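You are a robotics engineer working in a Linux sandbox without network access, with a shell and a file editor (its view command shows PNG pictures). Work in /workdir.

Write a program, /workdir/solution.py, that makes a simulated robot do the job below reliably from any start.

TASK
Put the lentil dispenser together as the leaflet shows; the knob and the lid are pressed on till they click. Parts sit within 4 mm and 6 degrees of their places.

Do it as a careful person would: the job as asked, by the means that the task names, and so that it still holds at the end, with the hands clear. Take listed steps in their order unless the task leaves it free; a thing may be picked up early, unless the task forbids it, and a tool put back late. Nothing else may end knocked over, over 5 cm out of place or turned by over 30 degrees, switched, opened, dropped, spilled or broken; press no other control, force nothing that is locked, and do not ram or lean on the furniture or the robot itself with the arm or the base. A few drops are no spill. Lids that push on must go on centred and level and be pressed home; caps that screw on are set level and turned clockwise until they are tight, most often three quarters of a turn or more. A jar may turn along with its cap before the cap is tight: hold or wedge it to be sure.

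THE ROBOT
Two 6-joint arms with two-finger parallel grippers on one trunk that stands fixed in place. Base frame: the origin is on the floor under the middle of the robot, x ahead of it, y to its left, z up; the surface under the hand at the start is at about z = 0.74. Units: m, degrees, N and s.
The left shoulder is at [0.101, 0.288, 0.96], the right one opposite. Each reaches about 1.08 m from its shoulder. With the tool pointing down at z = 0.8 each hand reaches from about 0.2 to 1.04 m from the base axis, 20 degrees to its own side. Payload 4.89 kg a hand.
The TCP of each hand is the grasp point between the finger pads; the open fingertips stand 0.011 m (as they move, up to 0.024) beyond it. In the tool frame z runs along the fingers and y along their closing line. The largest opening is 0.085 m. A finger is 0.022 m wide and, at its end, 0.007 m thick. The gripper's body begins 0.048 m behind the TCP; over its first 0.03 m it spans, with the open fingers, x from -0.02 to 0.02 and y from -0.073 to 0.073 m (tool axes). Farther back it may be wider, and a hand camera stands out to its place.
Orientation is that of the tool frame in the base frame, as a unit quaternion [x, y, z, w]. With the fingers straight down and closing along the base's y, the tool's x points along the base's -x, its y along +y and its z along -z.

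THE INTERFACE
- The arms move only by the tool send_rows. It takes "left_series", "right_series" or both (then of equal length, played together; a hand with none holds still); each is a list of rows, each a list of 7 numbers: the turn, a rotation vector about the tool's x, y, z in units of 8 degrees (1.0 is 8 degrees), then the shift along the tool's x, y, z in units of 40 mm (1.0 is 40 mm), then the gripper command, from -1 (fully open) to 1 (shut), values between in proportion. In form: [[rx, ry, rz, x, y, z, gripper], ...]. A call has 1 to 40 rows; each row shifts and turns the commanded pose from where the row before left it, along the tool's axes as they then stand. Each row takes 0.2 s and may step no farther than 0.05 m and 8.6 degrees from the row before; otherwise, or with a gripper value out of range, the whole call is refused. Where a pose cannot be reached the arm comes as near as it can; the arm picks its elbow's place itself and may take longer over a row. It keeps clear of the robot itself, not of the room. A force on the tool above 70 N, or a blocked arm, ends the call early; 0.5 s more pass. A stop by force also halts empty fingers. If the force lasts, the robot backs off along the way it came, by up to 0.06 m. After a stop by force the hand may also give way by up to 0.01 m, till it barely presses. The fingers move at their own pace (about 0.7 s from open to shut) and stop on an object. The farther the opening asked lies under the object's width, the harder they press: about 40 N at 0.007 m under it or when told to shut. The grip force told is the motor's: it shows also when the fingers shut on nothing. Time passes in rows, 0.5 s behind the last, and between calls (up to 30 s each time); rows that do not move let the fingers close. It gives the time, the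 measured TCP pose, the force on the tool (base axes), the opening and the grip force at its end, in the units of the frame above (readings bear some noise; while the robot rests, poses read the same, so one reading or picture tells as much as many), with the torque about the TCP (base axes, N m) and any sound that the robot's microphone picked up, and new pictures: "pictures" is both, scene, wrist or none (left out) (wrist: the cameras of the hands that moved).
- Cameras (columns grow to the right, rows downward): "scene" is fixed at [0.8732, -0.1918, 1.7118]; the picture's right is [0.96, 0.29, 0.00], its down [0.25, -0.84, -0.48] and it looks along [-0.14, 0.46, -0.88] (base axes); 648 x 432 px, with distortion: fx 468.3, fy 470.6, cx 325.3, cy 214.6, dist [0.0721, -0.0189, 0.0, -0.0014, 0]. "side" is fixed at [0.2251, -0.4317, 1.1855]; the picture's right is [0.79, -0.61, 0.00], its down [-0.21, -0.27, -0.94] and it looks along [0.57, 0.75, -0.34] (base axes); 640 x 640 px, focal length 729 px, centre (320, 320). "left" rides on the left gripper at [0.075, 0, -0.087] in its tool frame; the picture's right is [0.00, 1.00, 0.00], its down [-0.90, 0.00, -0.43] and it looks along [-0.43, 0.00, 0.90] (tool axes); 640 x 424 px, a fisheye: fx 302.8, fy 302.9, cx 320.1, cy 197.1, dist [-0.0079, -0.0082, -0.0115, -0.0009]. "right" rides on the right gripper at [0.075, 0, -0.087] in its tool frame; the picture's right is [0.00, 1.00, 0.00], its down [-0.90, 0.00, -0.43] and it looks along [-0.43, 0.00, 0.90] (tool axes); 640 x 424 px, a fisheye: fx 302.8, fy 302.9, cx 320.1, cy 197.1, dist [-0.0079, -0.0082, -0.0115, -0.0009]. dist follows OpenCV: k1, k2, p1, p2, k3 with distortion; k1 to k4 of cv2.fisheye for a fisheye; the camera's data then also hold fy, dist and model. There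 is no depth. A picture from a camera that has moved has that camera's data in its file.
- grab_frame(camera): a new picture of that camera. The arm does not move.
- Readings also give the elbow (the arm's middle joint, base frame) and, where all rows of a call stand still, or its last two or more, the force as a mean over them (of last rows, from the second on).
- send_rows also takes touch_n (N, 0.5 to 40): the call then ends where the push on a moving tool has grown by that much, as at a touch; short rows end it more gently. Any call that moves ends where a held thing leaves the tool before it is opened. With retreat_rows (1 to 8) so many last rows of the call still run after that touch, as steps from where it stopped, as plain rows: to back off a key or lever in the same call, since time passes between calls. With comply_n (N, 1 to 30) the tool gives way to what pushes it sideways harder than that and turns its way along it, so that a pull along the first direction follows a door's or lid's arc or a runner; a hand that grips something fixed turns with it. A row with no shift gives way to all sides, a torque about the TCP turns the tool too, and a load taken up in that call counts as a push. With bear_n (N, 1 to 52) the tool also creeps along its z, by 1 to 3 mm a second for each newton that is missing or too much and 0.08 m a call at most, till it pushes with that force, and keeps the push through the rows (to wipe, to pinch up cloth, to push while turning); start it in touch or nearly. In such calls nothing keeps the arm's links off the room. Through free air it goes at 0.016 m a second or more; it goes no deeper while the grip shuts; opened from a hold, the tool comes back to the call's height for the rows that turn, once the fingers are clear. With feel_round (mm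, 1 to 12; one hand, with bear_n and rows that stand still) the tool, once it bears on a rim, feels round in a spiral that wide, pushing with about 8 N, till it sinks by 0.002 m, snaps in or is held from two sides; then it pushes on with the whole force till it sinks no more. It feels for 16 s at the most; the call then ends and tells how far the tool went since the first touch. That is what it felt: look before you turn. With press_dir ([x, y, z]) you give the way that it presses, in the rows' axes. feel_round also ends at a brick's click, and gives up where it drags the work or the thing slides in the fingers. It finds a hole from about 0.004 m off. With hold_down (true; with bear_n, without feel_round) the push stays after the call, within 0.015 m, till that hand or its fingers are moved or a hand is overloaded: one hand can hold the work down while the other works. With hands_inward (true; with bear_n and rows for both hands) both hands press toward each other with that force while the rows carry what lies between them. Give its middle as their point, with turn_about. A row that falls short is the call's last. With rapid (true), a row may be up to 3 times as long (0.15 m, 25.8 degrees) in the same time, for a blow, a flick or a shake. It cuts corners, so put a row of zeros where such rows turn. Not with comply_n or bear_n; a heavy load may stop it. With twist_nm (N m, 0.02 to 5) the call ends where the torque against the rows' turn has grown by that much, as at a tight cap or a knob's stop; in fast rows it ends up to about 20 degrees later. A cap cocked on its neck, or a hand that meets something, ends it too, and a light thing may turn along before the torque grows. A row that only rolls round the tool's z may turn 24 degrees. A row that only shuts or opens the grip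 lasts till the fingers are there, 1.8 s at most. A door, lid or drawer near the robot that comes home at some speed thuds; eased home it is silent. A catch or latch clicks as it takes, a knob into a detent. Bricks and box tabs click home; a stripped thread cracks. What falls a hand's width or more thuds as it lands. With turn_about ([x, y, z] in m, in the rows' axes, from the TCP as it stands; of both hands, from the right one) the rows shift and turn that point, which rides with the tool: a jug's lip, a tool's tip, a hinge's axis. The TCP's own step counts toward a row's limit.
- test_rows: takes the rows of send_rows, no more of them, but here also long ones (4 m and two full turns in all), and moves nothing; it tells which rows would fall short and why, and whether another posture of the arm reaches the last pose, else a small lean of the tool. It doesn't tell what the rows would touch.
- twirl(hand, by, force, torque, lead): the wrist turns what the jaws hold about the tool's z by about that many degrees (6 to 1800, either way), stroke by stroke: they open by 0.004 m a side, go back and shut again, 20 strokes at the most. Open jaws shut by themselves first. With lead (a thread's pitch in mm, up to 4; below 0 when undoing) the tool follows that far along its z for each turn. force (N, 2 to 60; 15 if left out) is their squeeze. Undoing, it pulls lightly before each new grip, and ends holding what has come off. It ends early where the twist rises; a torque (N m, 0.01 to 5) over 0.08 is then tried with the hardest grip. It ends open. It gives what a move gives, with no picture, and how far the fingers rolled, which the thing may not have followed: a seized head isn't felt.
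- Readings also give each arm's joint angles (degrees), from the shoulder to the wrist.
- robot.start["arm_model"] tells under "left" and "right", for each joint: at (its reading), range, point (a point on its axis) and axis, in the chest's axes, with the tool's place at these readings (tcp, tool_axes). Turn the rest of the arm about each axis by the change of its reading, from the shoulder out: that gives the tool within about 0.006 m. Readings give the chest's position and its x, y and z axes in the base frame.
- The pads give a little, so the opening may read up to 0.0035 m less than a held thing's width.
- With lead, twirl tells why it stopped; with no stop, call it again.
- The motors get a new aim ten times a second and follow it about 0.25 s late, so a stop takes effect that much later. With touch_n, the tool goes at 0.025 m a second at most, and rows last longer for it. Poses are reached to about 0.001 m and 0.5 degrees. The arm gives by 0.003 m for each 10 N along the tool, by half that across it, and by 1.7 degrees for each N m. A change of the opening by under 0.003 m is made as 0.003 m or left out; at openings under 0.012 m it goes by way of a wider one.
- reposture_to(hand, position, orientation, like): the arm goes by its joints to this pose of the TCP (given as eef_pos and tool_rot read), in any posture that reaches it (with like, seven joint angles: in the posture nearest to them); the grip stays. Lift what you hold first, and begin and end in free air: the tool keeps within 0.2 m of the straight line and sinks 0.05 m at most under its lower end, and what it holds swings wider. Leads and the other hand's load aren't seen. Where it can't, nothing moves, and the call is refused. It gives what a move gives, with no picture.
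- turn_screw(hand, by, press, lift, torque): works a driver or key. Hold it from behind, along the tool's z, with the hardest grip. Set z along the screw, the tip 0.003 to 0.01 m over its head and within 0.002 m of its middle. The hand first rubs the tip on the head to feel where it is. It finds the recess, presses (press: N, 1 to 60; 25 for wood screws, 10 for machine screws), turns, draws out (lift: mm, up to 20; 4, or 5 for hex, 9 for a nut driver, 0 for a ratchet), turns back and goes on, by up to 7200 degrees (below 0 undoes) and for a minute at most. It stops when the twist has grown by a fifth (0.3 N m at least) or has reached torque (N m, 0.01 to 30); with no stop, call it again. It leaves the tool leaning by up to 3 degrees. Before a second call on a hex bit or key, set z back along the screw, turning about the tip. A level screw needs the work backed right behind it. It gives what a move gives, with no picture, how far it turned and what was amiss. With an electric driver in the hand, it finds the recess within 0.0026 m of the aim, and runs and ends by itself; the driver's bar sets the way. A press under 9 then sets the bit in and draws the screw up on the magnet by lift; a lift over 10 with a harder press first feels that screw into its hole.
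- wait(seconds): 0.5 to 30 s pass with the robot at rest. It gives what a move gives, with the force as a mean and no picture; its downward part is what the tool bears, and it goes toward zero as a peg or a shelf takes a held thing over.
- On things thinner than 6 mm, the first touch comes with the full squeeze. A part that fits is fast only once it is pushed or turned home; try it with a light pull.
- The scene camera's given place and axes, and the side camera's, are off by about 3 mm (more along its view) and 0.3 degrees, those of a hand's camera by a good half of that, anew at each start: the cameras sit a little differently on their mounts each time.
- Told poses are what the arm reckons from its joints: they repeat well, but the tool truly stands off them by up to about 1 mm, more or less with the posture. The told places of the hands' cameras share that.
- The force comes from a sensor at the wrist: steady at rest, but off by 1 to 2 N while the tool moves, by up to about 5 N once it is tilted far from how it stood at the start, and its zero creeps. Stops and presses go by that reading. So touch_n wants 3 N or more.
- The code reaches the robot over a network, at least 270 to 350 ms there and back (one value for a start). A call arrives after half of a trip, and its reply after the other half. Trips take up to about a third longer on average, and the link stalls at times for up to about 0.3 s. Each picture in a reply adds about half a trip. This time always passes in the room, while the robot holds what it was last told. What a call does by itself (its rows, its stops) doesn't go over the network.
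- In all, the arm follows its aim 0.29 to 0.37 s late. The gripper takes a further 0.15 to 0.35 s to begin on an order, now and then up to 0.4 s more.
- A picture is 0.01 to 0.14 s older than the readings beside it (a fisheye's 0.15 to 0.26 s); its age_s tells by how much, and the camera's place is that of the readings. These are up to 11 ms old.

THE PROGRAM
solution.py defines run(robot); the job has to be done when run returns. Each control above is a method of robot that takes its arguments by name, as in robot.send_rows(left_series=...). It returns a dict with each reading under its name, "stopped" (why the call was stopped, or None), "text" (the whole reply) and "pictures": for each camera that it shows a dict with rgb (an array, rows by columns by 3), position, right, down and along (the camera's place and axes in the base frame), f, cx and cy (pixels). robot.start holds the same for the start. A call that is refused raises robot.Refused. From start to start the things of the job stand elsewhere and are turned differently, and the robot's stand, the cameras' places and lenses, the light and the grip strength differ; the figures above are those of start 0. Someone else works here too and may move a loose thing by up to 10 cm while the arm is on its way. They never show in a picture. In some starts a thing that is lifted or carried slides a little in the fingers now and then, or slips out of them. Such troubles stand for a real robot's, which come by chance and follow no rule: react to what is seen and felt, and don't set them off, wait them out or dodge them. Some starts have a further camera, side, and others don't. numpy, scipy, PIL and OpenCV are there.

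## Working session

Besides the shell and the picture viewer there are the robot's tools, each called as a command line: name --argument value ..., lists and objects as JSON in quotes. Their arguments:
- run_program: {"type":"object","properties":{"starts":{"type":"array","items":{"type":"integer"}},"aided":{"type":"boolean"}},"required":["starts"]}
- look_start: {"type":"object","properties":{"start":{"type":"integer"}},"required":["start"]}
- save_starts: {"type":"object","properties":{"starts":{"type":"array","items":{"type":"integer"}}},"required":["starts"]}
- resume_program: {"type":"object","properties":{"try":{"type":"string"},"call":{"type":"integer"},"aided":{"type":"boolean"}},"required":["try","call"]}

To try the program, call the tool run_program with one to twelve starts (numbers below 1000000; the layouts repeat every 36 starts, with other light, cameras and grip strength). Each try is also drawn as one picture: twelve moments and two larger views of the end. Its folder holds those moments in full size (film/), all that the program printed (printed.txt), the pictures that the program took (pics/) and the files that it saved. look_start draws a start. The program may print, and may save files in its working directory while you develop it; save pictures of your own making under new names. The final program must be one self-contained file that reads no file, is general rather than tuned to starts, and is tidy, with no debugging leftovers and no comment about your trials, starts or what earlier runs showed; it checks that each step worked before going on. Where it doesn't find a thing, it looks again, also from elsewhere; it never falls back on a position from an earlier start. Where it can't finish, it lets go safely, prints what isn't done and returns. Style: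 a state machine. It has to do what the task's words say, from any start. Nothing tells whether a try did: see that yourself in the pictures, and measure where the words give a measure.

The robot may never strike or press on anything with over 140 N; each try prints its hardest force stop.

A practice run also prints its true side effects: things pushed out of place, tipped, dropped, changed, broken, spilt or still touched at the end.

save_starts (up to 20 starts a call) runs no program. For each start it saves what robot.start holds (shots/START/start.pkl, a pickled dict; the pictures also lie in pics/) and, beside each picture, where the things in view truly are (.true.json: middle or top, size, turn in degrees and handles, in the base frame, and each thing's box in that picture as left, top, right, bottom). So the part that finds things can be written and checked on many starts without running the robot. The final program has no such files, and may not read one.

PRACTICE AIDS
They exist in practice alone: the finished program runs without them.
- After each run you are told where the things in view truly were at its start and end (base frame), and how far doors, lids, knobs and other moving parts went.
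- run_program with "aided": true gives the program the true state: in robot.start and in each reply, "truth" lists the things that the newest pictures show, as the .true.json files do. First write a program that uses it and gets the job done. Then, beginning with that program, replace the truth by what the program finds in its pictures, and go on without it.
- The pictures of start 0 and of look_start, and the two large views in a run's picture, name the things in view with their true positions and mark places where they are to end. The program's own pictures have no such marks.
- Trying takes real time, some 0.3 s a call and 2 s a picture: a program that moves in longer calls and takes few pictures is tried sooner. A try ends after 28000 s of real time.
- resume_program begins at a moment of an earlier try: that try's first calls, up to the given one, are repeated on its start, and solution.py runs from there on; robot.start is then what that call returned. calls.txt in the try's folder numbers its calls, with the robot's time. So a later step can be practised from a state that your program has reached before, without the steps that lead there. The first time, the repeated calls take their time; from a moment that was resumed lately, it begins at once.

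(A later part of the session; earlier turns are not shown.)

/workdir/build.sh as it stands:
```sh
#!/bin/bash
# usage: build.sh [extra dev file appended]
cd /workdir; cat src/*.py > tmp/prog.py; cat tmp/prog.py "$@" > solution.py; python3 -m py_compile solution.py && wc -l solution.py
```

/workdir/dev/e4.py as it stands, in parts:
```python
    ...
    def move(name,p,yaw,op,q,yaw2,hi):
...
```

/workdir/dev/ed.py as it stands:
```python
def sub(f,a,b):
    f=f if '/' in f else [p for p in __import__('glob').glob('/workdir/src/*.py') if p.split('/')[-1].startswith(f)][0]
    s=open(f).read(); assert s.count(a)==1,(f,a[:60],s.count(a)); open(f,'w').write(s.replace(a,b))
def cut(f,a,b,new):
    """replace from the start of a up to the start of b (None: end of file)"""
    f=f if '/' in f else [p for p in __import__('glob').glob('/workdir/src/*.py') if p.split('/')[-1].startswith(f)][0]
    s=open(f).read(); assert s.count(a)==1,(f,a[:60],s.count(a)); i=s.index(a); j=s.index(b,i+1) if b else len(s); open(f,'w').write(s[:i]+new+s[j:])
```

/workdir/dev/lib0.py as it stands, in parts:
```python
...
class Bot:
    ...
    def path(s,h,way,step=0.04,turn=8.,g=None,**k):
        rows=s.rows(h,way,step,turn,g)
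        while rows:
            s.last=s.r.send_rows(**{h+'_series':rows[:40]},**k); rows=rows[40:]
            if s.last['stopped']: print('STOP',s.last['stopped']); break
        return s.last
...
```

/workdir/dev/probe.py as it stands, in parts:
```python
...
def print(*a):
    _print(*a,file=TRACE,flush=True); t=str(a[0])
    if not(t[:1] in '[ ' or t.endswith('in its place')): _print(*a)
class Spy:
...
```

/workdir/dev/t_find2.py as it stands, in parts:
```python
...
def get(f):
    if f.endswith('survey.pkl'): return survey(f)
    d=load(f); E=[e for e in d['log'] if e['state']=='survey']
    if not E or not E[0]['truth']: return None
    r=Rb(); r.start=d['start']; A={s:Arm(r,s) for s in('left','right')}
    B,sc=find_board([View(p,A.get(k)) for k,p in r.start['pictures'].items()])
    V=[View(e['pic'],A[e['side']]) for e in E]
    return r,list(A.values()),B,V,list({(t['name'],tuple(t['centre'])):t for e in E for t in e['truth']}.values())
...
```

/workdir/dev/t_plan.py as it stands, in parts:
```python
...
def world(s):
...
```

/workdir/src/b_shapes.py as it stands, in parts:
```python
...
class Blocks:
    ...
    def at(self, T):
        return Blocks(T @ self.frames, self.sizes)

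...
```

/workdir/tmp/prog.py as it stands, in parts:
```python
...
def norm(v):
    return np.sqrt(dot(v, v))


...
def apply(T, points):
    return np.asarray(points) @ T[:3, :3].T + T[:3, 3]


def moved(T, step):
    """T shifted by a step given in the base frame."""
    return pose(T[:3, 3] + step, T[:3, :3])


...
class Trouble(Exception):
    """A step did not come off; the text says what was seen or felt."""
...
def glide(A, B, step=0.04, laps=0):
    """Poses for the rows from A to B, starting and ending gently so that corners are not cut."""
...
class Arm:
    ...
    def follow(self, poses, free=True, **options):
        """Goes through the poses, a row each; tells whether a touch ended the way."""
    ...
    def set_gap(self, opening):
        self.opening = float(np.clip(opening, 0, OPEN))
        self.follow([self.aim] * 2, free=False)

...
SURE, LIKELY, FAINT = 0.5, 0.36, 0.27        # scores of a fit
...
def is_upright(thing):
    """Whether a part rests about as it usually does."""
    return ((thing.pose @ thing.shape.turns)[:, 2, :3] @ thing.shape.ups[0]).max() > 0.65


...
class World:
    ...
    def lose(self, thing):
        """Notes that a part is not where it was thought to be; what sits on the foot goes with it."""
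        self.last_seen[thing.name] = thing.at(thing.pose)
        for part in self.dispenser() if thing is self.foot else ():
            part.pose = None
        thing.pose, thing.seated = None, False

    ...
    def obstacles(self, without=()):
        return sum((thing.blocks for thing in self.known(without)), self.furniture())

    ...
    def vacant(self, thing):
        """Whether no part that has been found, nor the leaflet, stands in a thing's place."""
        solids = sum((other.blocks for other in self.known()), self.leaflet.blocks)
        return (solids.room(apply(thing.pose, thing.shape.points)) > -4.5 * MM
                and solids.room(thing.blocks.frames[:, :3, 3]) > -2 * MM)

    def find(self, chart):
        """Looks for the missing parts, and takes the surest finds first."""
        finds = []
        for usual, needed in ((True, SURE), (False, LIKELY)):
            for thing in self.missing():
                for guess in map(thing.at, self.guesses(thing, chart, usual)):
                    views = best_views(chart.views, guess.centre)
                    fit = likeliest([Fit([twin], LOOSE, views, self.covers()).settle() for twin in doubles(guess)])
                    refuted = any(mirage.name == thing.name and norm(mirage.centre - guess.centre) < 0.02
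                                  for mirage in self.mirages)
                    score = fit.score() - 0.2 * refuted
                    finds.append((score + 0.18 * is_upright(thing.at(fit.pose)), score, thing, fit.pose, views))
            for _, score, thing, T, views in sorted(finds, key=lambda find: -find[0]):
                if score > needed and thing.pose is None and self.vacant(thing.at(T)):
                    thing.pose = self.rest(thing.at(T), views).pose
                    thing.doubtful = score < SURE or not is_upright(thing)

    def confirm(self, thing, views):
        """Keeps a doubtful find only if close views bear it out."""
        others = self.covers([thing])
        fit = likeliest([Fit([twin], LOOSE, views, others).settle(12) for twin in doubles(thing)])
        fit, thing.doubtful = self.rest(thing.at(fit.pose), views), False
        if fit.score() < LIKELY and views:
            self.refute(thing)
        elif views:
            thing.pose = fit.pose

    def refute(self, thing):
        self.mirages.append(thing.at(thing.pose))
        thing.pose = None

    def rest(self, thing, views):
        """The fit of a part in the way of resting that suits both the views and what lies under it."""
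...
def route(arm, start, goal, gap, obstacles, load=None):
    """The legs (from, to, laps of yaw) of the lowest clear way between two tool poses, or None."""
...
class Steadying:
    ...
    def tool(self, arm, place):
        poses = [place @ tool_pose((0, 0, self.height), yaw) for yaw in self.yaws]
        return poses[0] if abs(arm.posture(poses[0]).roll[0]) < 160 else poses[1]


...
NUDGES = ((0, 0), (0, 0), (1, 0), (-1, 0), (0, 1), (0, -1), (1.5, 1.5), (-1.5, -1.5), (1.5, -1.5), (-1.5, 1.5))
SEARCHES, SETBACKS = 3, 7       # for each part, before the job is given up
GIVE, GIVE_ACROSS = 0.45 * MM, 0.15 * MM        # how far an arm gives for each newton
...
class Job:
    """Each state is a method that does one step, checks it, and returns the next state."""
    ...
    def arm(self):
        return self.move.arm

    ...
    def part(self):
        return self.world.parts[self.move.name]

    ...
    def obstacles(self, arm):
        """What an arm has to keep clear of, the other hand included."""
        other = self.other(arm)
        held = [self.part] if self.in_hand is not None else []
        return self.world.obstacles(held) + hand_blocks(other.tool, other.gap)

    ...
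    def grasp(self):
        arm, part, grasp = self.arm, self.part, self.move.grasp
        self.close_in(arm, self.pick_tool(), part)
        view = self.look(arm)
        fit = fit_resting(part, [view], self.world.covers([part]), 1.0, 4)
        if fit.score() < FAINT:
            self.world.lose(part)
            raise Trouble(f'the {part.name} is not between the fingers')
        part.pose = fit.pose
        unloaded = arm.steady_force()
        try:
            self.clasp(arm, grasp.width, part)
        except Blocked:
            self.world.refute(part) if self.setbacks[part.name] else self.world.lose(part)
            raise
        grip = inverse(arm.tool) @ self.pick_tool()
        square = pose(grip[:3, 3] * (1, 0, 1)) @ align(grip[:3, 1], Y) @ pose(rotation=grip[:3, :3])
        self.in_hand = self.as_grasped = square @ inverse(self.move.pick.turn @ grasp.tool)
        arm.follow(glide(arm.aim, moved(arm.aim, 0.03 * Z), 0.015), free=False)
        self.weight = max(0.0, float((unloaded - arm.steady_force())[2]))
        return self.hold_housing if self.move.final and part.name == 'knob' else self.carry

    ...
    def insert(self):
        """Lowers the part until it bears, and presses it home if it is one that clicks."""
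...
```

```bash
cd /workdir; python3 - <<'E'
import sys; sys.path.insert(0,'dev')
from ed import *
cut('e',"                    refuted = any(mirage.name","    def confirm",'''                    finds.append((fit.score(), thing.at(fit.pose), views))
            for score, found, views in sorted(finds, key=lambda find: -find[0] - self.odds(find[1])):
                thing = self.parts[found.name]
                if score + min(0.0, self.odds(found)) > needed and thing.pose is None and self.vacant(found):
                    thing.pose = self.rest(found, views).pose
                    thing.doubtful = score < SURE or self.odds(thing) <= 0

    def odds(self, found):
        """What a find's score gains as the part stands the usual way, and loses as it has been refuted there."""
        refuted = any(mirage.name == found.name and norm(mirage.centre - found.centre) < 0.02 for mirage in self.mirages)
        return 0.18 * (is_upright(found) - refuted)

''')
sub('e','''        self.mirages.append(thing.at(thing.pose))
        thing.pose = None
''','''        self.mirages.append(thing.at(thing.pose))
        self.lose(thing)
''')
sub('e','''        return ((thing.pose''','''        return ((thing.pose''') if False else None
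sub('e','return ((thing.pose @ thing.shape.turns)[:, 2, :3] @ thing.shape.ups[0]).max() > 0.65','return bool(((thing.pose @ thing.shape.turns)[:, 2, :3] @ thing.shape.ups[0]).max() > 0.65)')
sub('g','''            self.world.refute(part) if self.setbacks[part.name] else self.world.lose(part)
''','''            self.world.refute(part)
''')
sub('g','SEARCHES, SETBACKS = 3, 7 ','SEARCHES, SETBACKS = 4, 8 ')
E
./build.sh; cat > dev/drop.py <<'E'

# practice only: opens the fingers on the way with chosen parts, to try the recovery
_send_rows=Spy.send_rows
_DROPS=[['cup','wheel','lid'],['first post','knob'],['tray','housing','canister'],['second post','bridge','knob'],['cup','housing','canister'],['wheel','first post','lid']]
_travel=Job.travel
def travel(s,arm,goal):
    if not hasattr(s,'drops'):
        k=int(s.robot.start['pictures']['scene']['rgb'].sum()); s.rng=np.random.default_rng(k); s.drops=list(_DROPS[int(__import__('os').environ.get('X',k))%6]); print('drops',s.drops)
    if s.in_hand is not None and arm is s.arm and s.move.name in s.drops and s.state=='carry':
        s.drops.remove(s.move.name)
        legs=route(arm,arm.aim,goal,arm.gap,s.obstacles(arm),apply(s.in_hand,s.part.shape.points))
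        P=[T for a,b,l in legs for T in glide(a,b,.03,l)]; k=int(len(P)*s.rng.uniform(.15,.55))+1
        arm.follow(P[:k]); print('DROP',s.move.name,'from',(arm.tool@s.in_hand)[:3,3].round(3)*1e3); arm.set_gap(arm.gap+.012); arm.follow([moved(arm.aim,.03*Z)]*2); arm.set_gap(0)
        raise Trouble('the part left the fingers')
    _travel(s,arm,goal)
Job.travel=travel
E
./build.sh dev/probe.py dev/drop.py
```

```text
2206 solution.py
2309 solution.py
```

run_program --starts '[107,110,111,113,114,115,118,119,120]' --aided true

```text
start 107: the program ran to its end; ended at 921 s after 435 calls; force stops 0; side effects: none; picture: runs/030_start107/film.png
truly, at the start (base frame, m): dispenser foot middle [0.822, 0.327, 0.772], turned 94.0 degrees; spill tray middle [0.959, 0.388, 0.762], turned -174.0 degrees; catch cup middle [0.768, 0.596, 0.777], turned -27.0 degrees; post middle [0.798, 0.466, 0.798], turned -90.0 degrees; post middle [0.798, 0.526, 0.798], turned -90.0 degrees; bridge middle [0.997, 0.694, 0.752], turned 138.0 degrees; wheel housing middle [0.91, 0.207, 0.787], turned -179.0 degrees; paddle wheel middle [0.813, 0.196, 0.775], turned -90.0 degrees; canister middle [0.765, -0.029, 0.794], turned 109.0 degrees; turning knob middle [0.781, 0.105, 0.766], turned 30.0 degrees; canister lid middle [0.939, -0.031, 0.769], turned 140.0 degrees
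truly, at the end (base frame, m): dispenser foot middle [0.823, 0.327, 0.772], turned 114.0 degrees; spill tray middle [0.823, 0.328, 0.776], turned 114.0 degrees; catch cup middle [0.823, 0.328, 0.795], turned -63.0 degrees; post middle [0.846, 0.275, 0.812], turned -66.0 degrees; post middle [0.799, 0.381, 0.812], turned -66.0 degrees; bridge middle [0.822, 0.328, 0.85], turned -66.0 degrees; wheel housing middle [0.822, 0.329, 0.879], turned -66.0 degrees; paddle wheel middle [0.816, 0.325, 0.887], turned -67.0 degrees; canister middle [0.821, 0.329, 0.94], turned 114.0 degrees; turning knob middle [0.783, 0.311, 0.886], turned 113.0 degrees; canister lid middle [0.821, 0.329, 0.986], turned 114.0 degrees; door lever middle [0.589, 0.972, 1.021], turned to -0.0 degrees (shut 0.0, open 40.0); door middle [0.3, 0.972, 0.999], turned to 0.0 degrees (shut 0.0, open 100.0)
truly, parts that move: door lever turns from 0 (shut) to 40 (open) degrees: -0 at the start, -0 to -0 on the way, -0 at the end; door turns from 0 (shut) to 100 (open) degrees: 0 at the start, 0 to 0 on the way, 0 at the end
drops ['wheel', 'first post', 'lid']
DROP first post from [798. 527. 867.]
carry: the part left the fingers
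DROP wheel from [813. 196. 923.]
carry: the part left the fingers
approach: the wheel is no longer where it was
DROP lid from [889. -11. 783.]
carry: the part left the fingers
The dispenser is put together.
real s 1405 rows/pics [1165.  102.] cpu 93 setbacks {'first post': 1, 'wheel': 2, 'lid': 1}

start 110: the program ran to its end; ended at 1353 s after 559 calls; force stops 0; side effects: none; picture: runs/030_start110/film.png
truly, at the start (base frame, m): dispenser foot middle [0.824, 0.32, 0.772], turned -90.0 degrees; spill tray middle [0.893, 0.461, 0.762], turned -18.0 degrees; catch cup middle [0.732, 0.679, 0.777], turned 158.0 degrees; post middle [0.749, 0.455, 0.798], turned -90.0 degrees; post middle [0.749, 0.515, 0.798], turned -90.0 degrees; bridge middle [0.932, 0.691, 0.759], turned -175.0 degrees; wheel housing middle [0.882, 0.176, 0.787], turned 61.0 degrees; paddle wheel middle [0.763, 0.185, 0.775], turned -90.0 degrees; canister middle [0.741, 0.018, 0.794], turned -96.0 degrees; turning knob middle [0.916, 0.049, 0.766], turned 175.0 degrees; canister lid middle [0.877, -0.052, 0.769], turned -46.0 degrees; checked napkin middle [0.87, -0.192, 0.761], its own corners [[0.877, -0.146, 0.741], [0.767, -0.17, 0.742], [0.895, -0.199, 0.78], [0.959, -0.246, 0.741]], 27% lying open
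truly, at the end (base frame, m): dispenser foot middle [0.782, 0.32, 0.772], turned -80.0 degrees; spill tray middle [0.781, 0.32, 0.776], turned -80.0 degrees; catch cup middle [0.78, 0.32, 0.795], turned 136.0 degrees; post middle [0.772, 0.377, 0.812], turned -80.0 degrees; post middle [0.792, 0.262, 0.812], turned 10.0 degrees; bridge middle [0.782, 0.32, 0.85], turned 100.0 degrees; wheel housing middle [0.781, 0.319, 0.879], turned 100.0 degrees; paddle wheel middle [0.773, 0.318, 0.887], turned -80.0 degrees; canister middle [0.781, 0.32, 0.94], turned -80.0 degrees; turning knob middle [0.738, 0.312, 0.886], turned -79.0 degrees; canister lid middle [0.781, 0.32, 0.986], turned -80.0 degrees; door lever middle [0.539, 0.972, 1.021], turned to -0.0 degrees (shut 0.0, open 40.0)
truly, parts that move: door lever turns from 0 (shut) to 40 (open) degrees: -0 at the start, -0 to -0 on the way, -0 at the end
drops ['second post', 'bridge', 'knob']
approach: the second post is no longer where it was
DROP second post from [765. 402. 876.]
carry: the part left the fingers
DROP bridge from [885. 584. 868.]
carry: the part left the fingers
DROP knob from [902.  54. 811.]
carry: the part left the fingers
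The dispenser is put together.
real s 2241 rows/pics [1819.  134.] cpu 240 setbacks {'second post': 2, 'bridge': 1, 'knob': 1, 'lean': 7}

start 111: the program ran to its end; ended at 968 s after 474 calls; force stops 0; side effects: none; picture: runs/030_start111/film.png
truly, at the start (base frame, m): dispenser foot middle [0.746, 0.336, 0.772], turned -80.0 degrees; spill tray middle [0.839, 0.48, 0.762], turned -90.0 degrees; catch cup middle [0.716, 0.663, 0.777], turned -179.0 degrees; post middle [0.699, 0.455, 0.798], turned -90.0 degrees; post middle [0.699, 0.515, 0.798], turned -90.0 degrees; bridge middle [0.838, 0.687, 0.759], turned -46.0 degrees; wheel housing middle [0.826, 0.172, 0.787], turned 68.0 degrees; paddle wheel middle [0.713, 0.185, 0.775], turned -90.0 degrees; canister middle [0.833, -0.055, 0.794], turned -3.0 degrees; turning knob middle [0.677, 0.079, 0.766], turned -119.0 degrees; canister lid middle [0.845, 0.058, 0.769], turned -88.0 degrees; checked napkin middle [0.82, -0.192, 0.761], its own corners [[0.827, -0.147, 0.741], [0.717, -0.17, 0.742], [0.845, -0.2, 0.78], [0.909, -0.246, 0.741]], 27% lying open
truly, at the end (base frame, m): dispenser foot middle [0.747, 0.336, 0.772], turned -80.0 degrees; spill tray middle [0.747, 0.336, 0.776], turned 100.0 degrees; catch cup middle [0.746, 0.335, 0.795], turned 148.0 degrees; post middle [0.736, 0.393, 0.812], turned -80.0 degrees; post middle [0.757, 0.278, 0.812], turned 10.0 degrees; bridge middle [0.747, 0.335, 0.85], turned 100.0 degrees; wheel housing middle [0.748, 0.335, 0.879], turned 100.0 degrees; paddle wheel middle [0.742, 0.334, 0.887], turned -81.0 degrees; canister middle [0.748, 0.334, 0.94], turned -80.0 degrees; turning knob middle [0.706, 0.328, 0.887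], turned -81.0 degrees; canister lid middle [0.748, 0.334, 0.986], turned -170.0 degrees; door lever middle [0.489, 0.972, 1.021], turned to -0.0 degrees (shut 0.0, open 40.0); checked napkin middle [0.82, -0.192, 0.761], its own corners [[0.827, -0.147, 0.741], [0.717, -0.17, 0.742], [0.845, -0.2, 0.78], [0.909, -0.246, 0.741]], 27% lying open
truly, parts that move: door lever turns from 0 (shut) to 40 (open) degrees: -0 at the start, -0 to -0 on the way, -0 at the end
drops ['second post', 'bridge', 'knob']
carry: the part left the fingers
DROP second post from [712. 461. 877.]
carry: the part left the fingers
DROP bridge from [839. 686. 871.]
carry: the part left the fingers
the wheel stopped 19.4 mm short
the wheel stopped 19.6 mm short
the wheel stopped 19.9 mm short
DROP knob from [685. 142. 805.]
carry: the part left the fingers
the knob stopped 12.1 mm short
The dispenser is put together.
real s 1553 rows/pics [1317.   99.] cpu 105 setbacks {'cup': 1, 'second post': 1, 'bridge': 1, 'knob': 1}

start 113: the program ran to its end; ended at 1035 s after 487 calls; force stops 0; side effects: none; picture: runs/030_start113/film.png
truly, at the start (base frame, m): dispenser foot middle [0.705, 0.301, 0.772], turned 97.0 degrees; spill tray middle [0.782, 0.467, 0.762], turned 169.0 degrees; catch cup middle [0.745, 0.67, 0.777], turned -54.0 degrees; post middle [0.699, 0.455, 0.798], turned -90.0 degrees; post middle [0.699, 0.515, 0.798], turned -90.0 degrees; bridge middle [0.9, 0.653, 0.766], turned 72.0 degrees; wheel housing middle [0.882, 0.181, 0.787], turned 105.0 degrees; paddle wheel middle [0.713, 0.185, 0.775], turned -90.0 degrees; canister middle [0.716, 0.111, 0.794], turned -5.0 degrees; turning knob middle [0.837, -0.038, 0.766], turned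 -78.0 degrees; canister lid middle [0.666, -0.048, 0.769], turned -139.0 degrees; door lever middle [0.489, 0.972, 1.021], turned to -0.0 degrees (shut 0.0, open 40.0); dispenser board middle [0.774, 0.32, 0.758], turned -90.0 degrees
truly, at the end (base frame, m): dispenser foot middle [0.706, 0.301, 0.772], turned 97.0 degrees; spill tray middle [0.706, 0.302, 0.776], turned 97.0 degrees; catch cup middle [0.707, 0.302, 0.795], turned -90.0 degrees; post middle [0.698, 0.358, 0.812], turned -83.0 degrees; post middle [0.712, 0.243, 0.812], turned -83.0 degrees; bridge middle [0.706, 0.3, 0.85], turned -83.0 degrees; wheel housing middle [0.706, 0.301, 0.879], turned -83.0 degrees; paddle wheel middle [0.699, 0.3, 0.887], turned -83.0 degrees; canister middle [0.705, 0.302, 0.94], turned 7.0 degrees; turning knob middle [0.663, 0.296, 0.886], turned -85.0 degrees; canister lid middle [0.705, 0.302, 0.986], turned -173.0 degrees; door lever middle [0.489, 0.972, 1.021], turned to -0.0 degrees (shut 0.0, open 40.0); checked napkin middle [0.82, -0.192, 0.761], its own corners [[0.827, -0.147, 0.741], [0.717, -0.17, 0.742], [0.845, -0.2, 0.78], [0.909, -0.246, 0.741]], 27% lying open
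truly, parts that move: door lever turns from 0 (shut) to 40 (open) degrees: -0 at the start, -0 to -0 on the way, -0 at the end
drops ['cup', 'housing', 'canister']
DROP cup from [737. 584. 876.]
carry: the part left the fingers
the first post stopped 16.8 mm short
the first post stopped 17.0 mm short
DROP housing from [883. 181. 846.]
carry: the part left the fingers
DROP canister from [716. 111. 875.]
carry: the part left the fingers
grasp: the lid is not between the fingers
The dispenser is put together.
real s 1655 rows/pics [1384.  113.] cpu 109 setbacks {'cup': 1, 'housing': 1, 'canister': 1, 'lid': 1}

start 114: the program ran to its end; ended at 791 s after 404 calls; force stops 0; side effects: none; picture: runs/030_start114/film.png
truly, at the start (base frame, m): dispenser foot middle [0.824, 0.32, 0.772], turned -90.0 degrees; spill tray middle [0.816, 0.47, 0.762], turned -103.0 degrees; catch cup middle [0.837, 0.618, 0.777], turned -49.0 degrees; post middle [0.749, 0.455, 0.798], turned -90.0 degrees; post middle [0.749, 0.515, 0.798], turned -90.0 degrees; bridge middle [0.984, 0.624, 0.759], turned -23.0 degrees; wheel housing middle [0.914, 0.189, 0.787], turned 81.0 degrees; paddle wheel middle [0.763, 0.185, 0.775], turned -90.0 degrees; canister middle [0.921, 0.051, 0.794], turned -161.0 degrees; turning knob middle [0.826, 0.103, 0.766], turned 147.0 degrees; canister lid middle [0.802, -0.022, 0.769], turned 149.0 degrees; door lever middle [0.539, 0.972, 1.021], turned to -0.0 degrees (shut 0.0, open 40.0)
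truly, at the end (base frame, m): dispenser foot middle [0.824, 0.32, 0.772], turned -70.0 degrees; spill tray middle [0.825, 0.321, 0.776], turned 111.0 degrees; catch cup middle [0.825, 0.321, 0.795], turned -67.0 degrees; post middle [0.804, 0.374, 0.812], turned -70.0 degrees; post middle [0.844, 0.265, 0.812], turned -70.0 degrees; bridge middle [0.824, 0.32, 0.85], turned -70.0 degrees; wheel housing middle [0.825, 0.321, 0.879], turned 110.0 degrees; paddle wheel middle [0.817, 0.318, 0.887], turned -70.0 degrees; canister middle [0.824, 0.322, 0.94], turned 110.0 degrees; turning knob middle [0.783, 0.306, 0.887], turned -71.0 degrees; canister lid middle [0.824, 0.321, 0.986], turned 110.0 degrees; door lever middle [0.539, 0.972, 1.021], turned to -0.0 degrees (shut 0.0, open 40.0)
truly, parts that move: door lever turns from 0 (shut) to 40 (open) degrees: -0 at the start, -0 to -0 on the way, -0 at the end
drops ['cup', 'housing', 'canister']
DROP cup from [835. 557. 815.]
carry: the part left the fingers
DROP housing from [914. 189. 876.]
carry: the part left the fingers
DROP canister from [887.  65. 927.]
carry: the part left the fingers
The dispenser is put together.
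real s 1264 rows/pics [1073.   80.] cpu 85 setbacks {'cup': 1, 'housing': 1, 'canister': 1}

start 115: the program ran to its end; ended at 974 s after 427 calls; force stops 0; side effects: none; picture: runs/030_start115/film.png
truly, at the start (base frame, m): dispenser foot middle [0.774, 0.32, 0.772], turned -90.0 degrees; spill tray middle [0.839, 0.48, 0.762], turned -90.0 degrees; catch cup middle [0.732, 0.671, 0.777], turned 68.0 degrees; post middle [0.699, 0.455, 0.798], turned -90.0 degrees; post middle [0.699, 0.515, 0.798], turned -90.0 degrees; bridge middle [0.874, 0.67, 0.759], turned -114.0 degrees; wheel housing middle [0.893, 0.206, 0.787], turned 21.0 degrees; paddle wheel middle [0.713, 0.185, 0.775], turned -90.0 degrees; canister middle [0.841, -0.028, 0.794], turned -161.0 degrees; turning knob middle [0.644, 0.085, 0.766], turned 168.0 degrees; canister lid middle [0.709, -0.025, 0.769], turned -7.0 degrees; dispenser board middle [0.774, 0.32, 0.758], turned -90.0 degrees; checked napkin middle [0.82, -0.192, 0.761], its own corners [[0.827, -0.147, 0.741], [0.717, -0.17, 0.742], [0.845, -0.2, 0.78], [0.909, -0.246, 0.741]], 27% lying open
truly, at the end (base frame, m): dispenser foot middle [0.774, 0.319, 0.772], turned -80.0 degrees; spill tray middle [0.773, 0.32, 0.776], turned 100.0 degrees; catch cup middle [0.772, 0.319, 0.795], turned 43.0 degrees; post middle [0.764, 0.376, 0.812], turned -80.0 degrees; post middle [0.783, 0.262, 0.812], turned -170.0 degrees; bridge middle [0.773, 0.319, 0.85], turned 100.0 degrees; wheel housing middle [0.772, 0.319, 0.879], turned 100.0 degrees; paddle wheel middle [0.765, 0.318, 0.887], turned -81.0 degrees; canister middle [0.771, 0.32, 0.94], turned -80.0 degrees; turning knob middle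 [0.729, 0.312, 0.886], turned 97.0 degrees; canister lid middle [0.77, 0.32, 0.986], turned -80.0 degrees; door lever middle [0.489, 0.972, 1.021], turned to -0.0 degrees (shut 0.0, open 40.0); checked napkin middle [0.82, -0.192, 0.761], its own corners [[0.827, -0.147, 0.741], [0.717, -0.17, 0.742], [0.845, -0.2, 0.78], [0.909, -0.246, 0.741]], 27% lying open
truly, parts that move: door lever turns from 0 (shut) to 40 (open) degrees: -0 at the start, -0 to -0 on the way, -0 at the end
drops ['second post', 'bridge', 'knob']
DROP second post from [735. 402. 877.]
carry: the part left the fingers
DROP bridge from [862. 631. 870.]
carry: the part left the fingers
DROP knob from [658. 121. 798.]
carry: the part left the fingers
carry: the part left the fingers
The dispenser is put together.
real s 1458 rows/pics [1200.   99.] cpu 110 setbacks {'second post': 1, 'bridge': 1, 'knob': 1, 'canister': 1, 'lean': 1}

start 118: the program ran to its end; ended at 1517 s after 759 calls; force stops 0; side effects: none; picture: runs/030_start118/film.png
truly, at the start (base frame, m): dispenser foot middle [0.839, 0.331, 0.772], turned 164.0 degrees; spill tray middle [0.828, 0.475, 0.762], turned -100.0 degrees; catch cup middle [0.714, 0.695, 0.777], turned 13.0 degrees; post middle [0.699, 0.455, 0.798], turned -90.0 degrees; post middle [0.699, 0.515, 0.798], turned -90.0 degrees; bridge middle [0.823, 0.648, 0.766], turned -63.0 degrees; wheel housing middle [0.821, 0.211, 0.787], turned -99.0 degrees; paddle wheel middle [0.713, 0.185, 0.775], turned -90.0 degrees; canister middle [0.877, -0.017, 0.794], turned 124.0 degrees; turning knob middle [0.756, 0.093, 0.766], turned -120.0 degrees; canister lid middle [0.758, -0.027, 0.769], turned 28.0 degrees; door middle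 [0.2, 0.972, 0.999], turned to 0.0 degrees (shut 0.0, open 100.0); door lever middle [0.489, 0.972, 1.021], turned to -0.0 degrees (shut 0.0, open 40.0); checked napkin middle [0.82, -0.192, 0.761], its own corners [[0.827, -0.147, 0.741], [0.717, -0.17, 0.742], [0.845, -0.2, 0.78], [0.909, -0.246, 0.741]], 27% lying open
truly, at the end (base frame, m): dispenser foot middle [0.818, 0.328, 0.772], turned 154.0 degrees; spill tray middle [0.818, 0.327, 0.776], turned 154.0 degrees; catch cup middle [0.817, 0.327, 0.795], turned -5.0 degrees; post middle [0.766, 0.353, 0.812], turned -116.0 degrees; post middle [0.87, 0.302, 0.812], turned -116.0 degrees; bridge middle [0.818, 0.328, 0.85], turned -26.0 degrees; wheel housing middle [0.817, 0.327, 0.879], turned -26.0 degrees; paddle wheel middle [0.813, 0.32, 0.887], turned -26.0 degrees; canister middle [0.816, 0.326, 0.94], turned 64.0 degrees; turning knob middle [0.797, 0.287, 0.886], turned -26.0 degrees; canister lid middle [0.815, 0.326, 0.986], turned 64.0 degrees; door lever middle [0.489, 0.972, 1.021], turned to -0.0 degrees (shut 0.0, open 40.0); checked napkin middle [0.82, -0.192, 0.761], its own corners [[0.827, -0.147, 0.741], [0.717, -0.17, 0.742], [0.845, -0.2, 0.78], [0.909, -0.246, 0.741]], 27% lying open
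truly, parts that move: door turns from 0 (shut) to 100 (open) degrees: 0 at the start, 0 to 0 on the way, 0 at the end; door lever turns from 0 (shut) to 40 (open) degrees: -0 at the start, -0 to -0 on the way, -0 at the end
drops ['cup', 'housing', 'canister']
DROP cup from [761. 524. 815.]
carry: the part left the fingers
DROP housing from [819. 236. 874.]
carry: the part left the fingers
approach: the wheel is no longer where it was
the knob stopped -12.4 mm short
the knob stopped -9.3 mm short
the knob stopped -8.2 mm short
the knob stopped -8.9 mm short
the knob stopped -8.3 mm short
the knob stopped -8.1 mm short
the knob stopped -8.5 mm short
the knob stopped -8.1 mm short
the knob stopped -8.1 mm short
the knob stopped -9.0 mm short
insert: the knob does not go in
check: the knob is not seen where it should be
the knob stopped -7.1 mm short
the knob stopped -6.9 mm short
insert: the knob does not go in
DROP canister from [875. -18. 894.]
carry: the part left the fingers
The dispenser is put together.
real s 2999 rows/pics [2609.  151.] cpu 192 setbacks {'cup': 1, 'housing': 1, 'wheel': 1, 'knob': 3, 'canister': 1}

start 119: the program ran to its end; ended at 962 s after 426 calls; force stops 0; side effects: none; picture: runs/030_start119/film.png
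truly, at the start (base frame, m): dispenser foot middle [0.844, 0.348, 0.772], turned 174.0 degrees; spill tray middle [0.78, 0.478, 0.762], turned 6.0 degrees; catch cup middle [0.75, 0.575, 0.777], turned -75.0 degrees; post middle [0.699, 0.455, 0.798], turned -90.0 degrees; post middle [0.699, 0.515, 0.798], turned -90.0 degrees; bridge middle [0.861, 0.702, 0.759], turned 36.0 degrees; wheel housing middle [0.849, 0.185, 0.787], turned -90.0 degrees; paddle wheel middle [0.713, 0.185, 0.775], turned -90.0 degrees; canister middle [0.828, -0.005, 0.794], turned -134.0 degrees; turning knob middle [0.777, 0.087, 0.766], turned -116.0 degrees; canister lid middle [0.682, 0.09, 0.769], turned 41.0 degrees; checked napkin middle [0.82, -0.192, 0.761], its own corners [[0.827, -0.147, 0.741], [0.717, -0.17, 0.742], [0.845, -0.2, 0.78], [0.909, -0.246, 0.741]], 27% lying open
truly, at the end (base frame, m): dispenser foot middle [0.805, 0.307, 0.772], turned 174.0 degrees; spill tray middle [0.806, 0.308, 0.776], turned -6.0 degrees; catch cup middle [0.805, 0.308, 0.795], turned -110.0 degrees; post middle [0.747, 0.313, 0.812], turned -96.0 degrees; post middle [0.863, 0.302, 0.812], turned -96.0 degrees; bridge middle [0.806, 0.308, 0.85], turned -6.0 degrees; wheel housing middle [0.806, 0.308, 0.879], turned -6.0 degrees; paddle wheel middle [0.806, 0.303, 0.887], turned -5.0 degrees; canister middle [0.806, 0.309, 0.94], turned -6.0 degrees; turning knob middle [0.803, 0.267, 0.887], turned -5.0 degrees; canister lid middle [0.806, 0.309, 0.986], turned 85.0 degrees; door lever middle [0.489, 0.972, 1.021], turned to -0.0 degrees (shut 0.0, open 40.0); checked napkin middle [0.82, -0.192, 0.761], its own corners [[0.827, -0.147, 0.741], [0.717, -0.17, 0.742], [0.845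, -0.2, 0.78], [0.909, -0.246, 0.741]], 27% lying open
truly, parts that move: door lever turns from 0 (shut) to 40 (open) degrees: -0 at the start, -0 to -0 on the way, -0 at the end
drops ['second post', 'bridge', 'knob']
DROP second post from [737. 467. 846.]
carry: the part left the fingers
DROP bridge from [833. 590. 804.]
carry: the part left the fingers
DROP knob from [790. 195. 842.]
carry: the part left the fingers
The dispenser is put together.
real s 1484 rows/pics [1217.   99.] cpu 122 setbacks {'second post': 1, 'bridge': 1, 'knob': 1, 'lean': 2}

start 120: the program ran to its end; ended at 1151 s after 596 calls; force stops 0; side effects: none; picture: runs/030_start120/film.png
truly, at the start (base frame, m): dispenser foot middle [0.843, 0.361, 0.772], turned 0.0 degrees; spill tray middle [0.835, 0.479, 0.762], turned -90.0 degrees; catch cup middle [0.73, 0.634, 0.777], turned 148.0 degrees; post middle [0.695, 0.454, 0.798], turned -90.0 degrees; post middle [0.695, 0.514, 0.798], turned -90.0 degrees; bridge middle [0.893, 0.659, 0.759], turned 34.0 degrees; wheel housing middle [0.638, 0.267, 0.787], turned -71.0 degrees; paddle wheel middle [0.709, 0.184, 0.775], turned -90.0 degrees; canister middle [0.836, -0.021, 0.794], turned -53.0 degrees; turning knob middle [0.826, 0.07, 0.766], turned 147.0 degrees; canister lid middle [0.708, -0.027, 0.769], turned -89.0 degrees; door lever middle [0.489, 0.972, 1.021], turned to -0.0 degrees (shut 0.0, open 40.0); checked napkin middle [0.82, -0.192, 0.761], its own corners [[0.827, -0.147, 0.741], [0.717, -0.17, 0.742], [0.845, -0.2, 0.78], [0.909, -0.246, 0.741]], 27% lying open
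truly, at the end (base frame, m): dispenser foot middle [0.805, 0.323, 0.772], turned -9.0 degrees; spill tray middle [0.805, 0.324, 0.776], turned 170.0 degrees; catch cup middle [0.806, 0.324, 0.795], turned 118.0 degrees; post middle [0.748, 0.332, 0.812], turned -99.0 degrees; post middle [0.862, 0.313, 0.812], turned -99.0 degrees; bridge middle [0.805, 0.323, 0.85], turned -10.0 degrees; wheel housing middle [0.805, 0.323, 0.879], turned -9.0 degrees; paddle wheel middle [0.804, 0.316, 0.887], turned -10.0 degrees; canister middle [0.836, -0.02, 0.794], turned -53.0 degrees; turning knob middle [0.657, 0.117, 0.766], turned 160.0 degrees; canister lid middle [0.708, -0.027, 0.769], turned -89.0 degrees; door lever middle [0.489, 0.972, 1.021], turned to -0.0 degrees (shut 0.0, open 40.0); checked napkin middle [0.82, -0.192, 0.761], its own corners [[0.827, -0.147, 0.741], [0.717, -0.17, 0.742], [0.845, -0.2, 0.78], [0.909, -0.246, 0.741]], 27% lying open
truly, parts that move: door lever turns from 0 (shut) to 40 (open) degrees: -0 at the start, -0 to -0 on the way, -0 at the end
drops ['cup', 'housing', 'canister']
DROP cup from [771. 466. 817.]
carry: the part left the fingers
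DROP housing from [645. 271. 876.]
carry: the part left the fingers
the knob stopped -9.3 mm short
the knob stopped -8.5 mm short
the knob stopped -8.6 mm short
the knob stopped -9.3 mm short
the knob stopped -8.0 mm short
the knob stopped -8.9 mm short
the knob stopped -8.5 mm short
the knob stopped -9.8 mm short
the knob stopped -9.4 mm short
the knob stopped -12.2 mm short
insert: the knob does not go in
the knob stopped -6.5 mm short
the knob stopped -6.3 mm short
insert: the knob does not go in
the knob stopped -6.5 mm short
the knob stopped -6.4 mm short
insert: the knob does not go in
the knob stopped -6.3 mm short
the knob stopped -6.5 mm short
insert: the knob does not go in
the knob stopped -6.3 mm short
the knob stopped -6.3 mm short
insert: the knob does not go in
the knob stopped -6.5 mm short
the knob stopped -6.5 mm short
insert: the knob does not go in
the knob stopped -6.4 mm short
the knob stopped -6.3 mm short
insert: the knob does not go in
the knob stopped -6.3 mm short
the knob stopped -6.4 mm short
insert: the knob does not go in
the knob stopped -6.3 mm short
the knob stopped -6.1 mm short
insert: the knob does not go in
Not done: the knob, the canister, the lid.
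real s 2199 rows/pics [1922.  107.] cpu 123 setbacks {'cup': 1, 'housing': 1, 'knob': 9}
```

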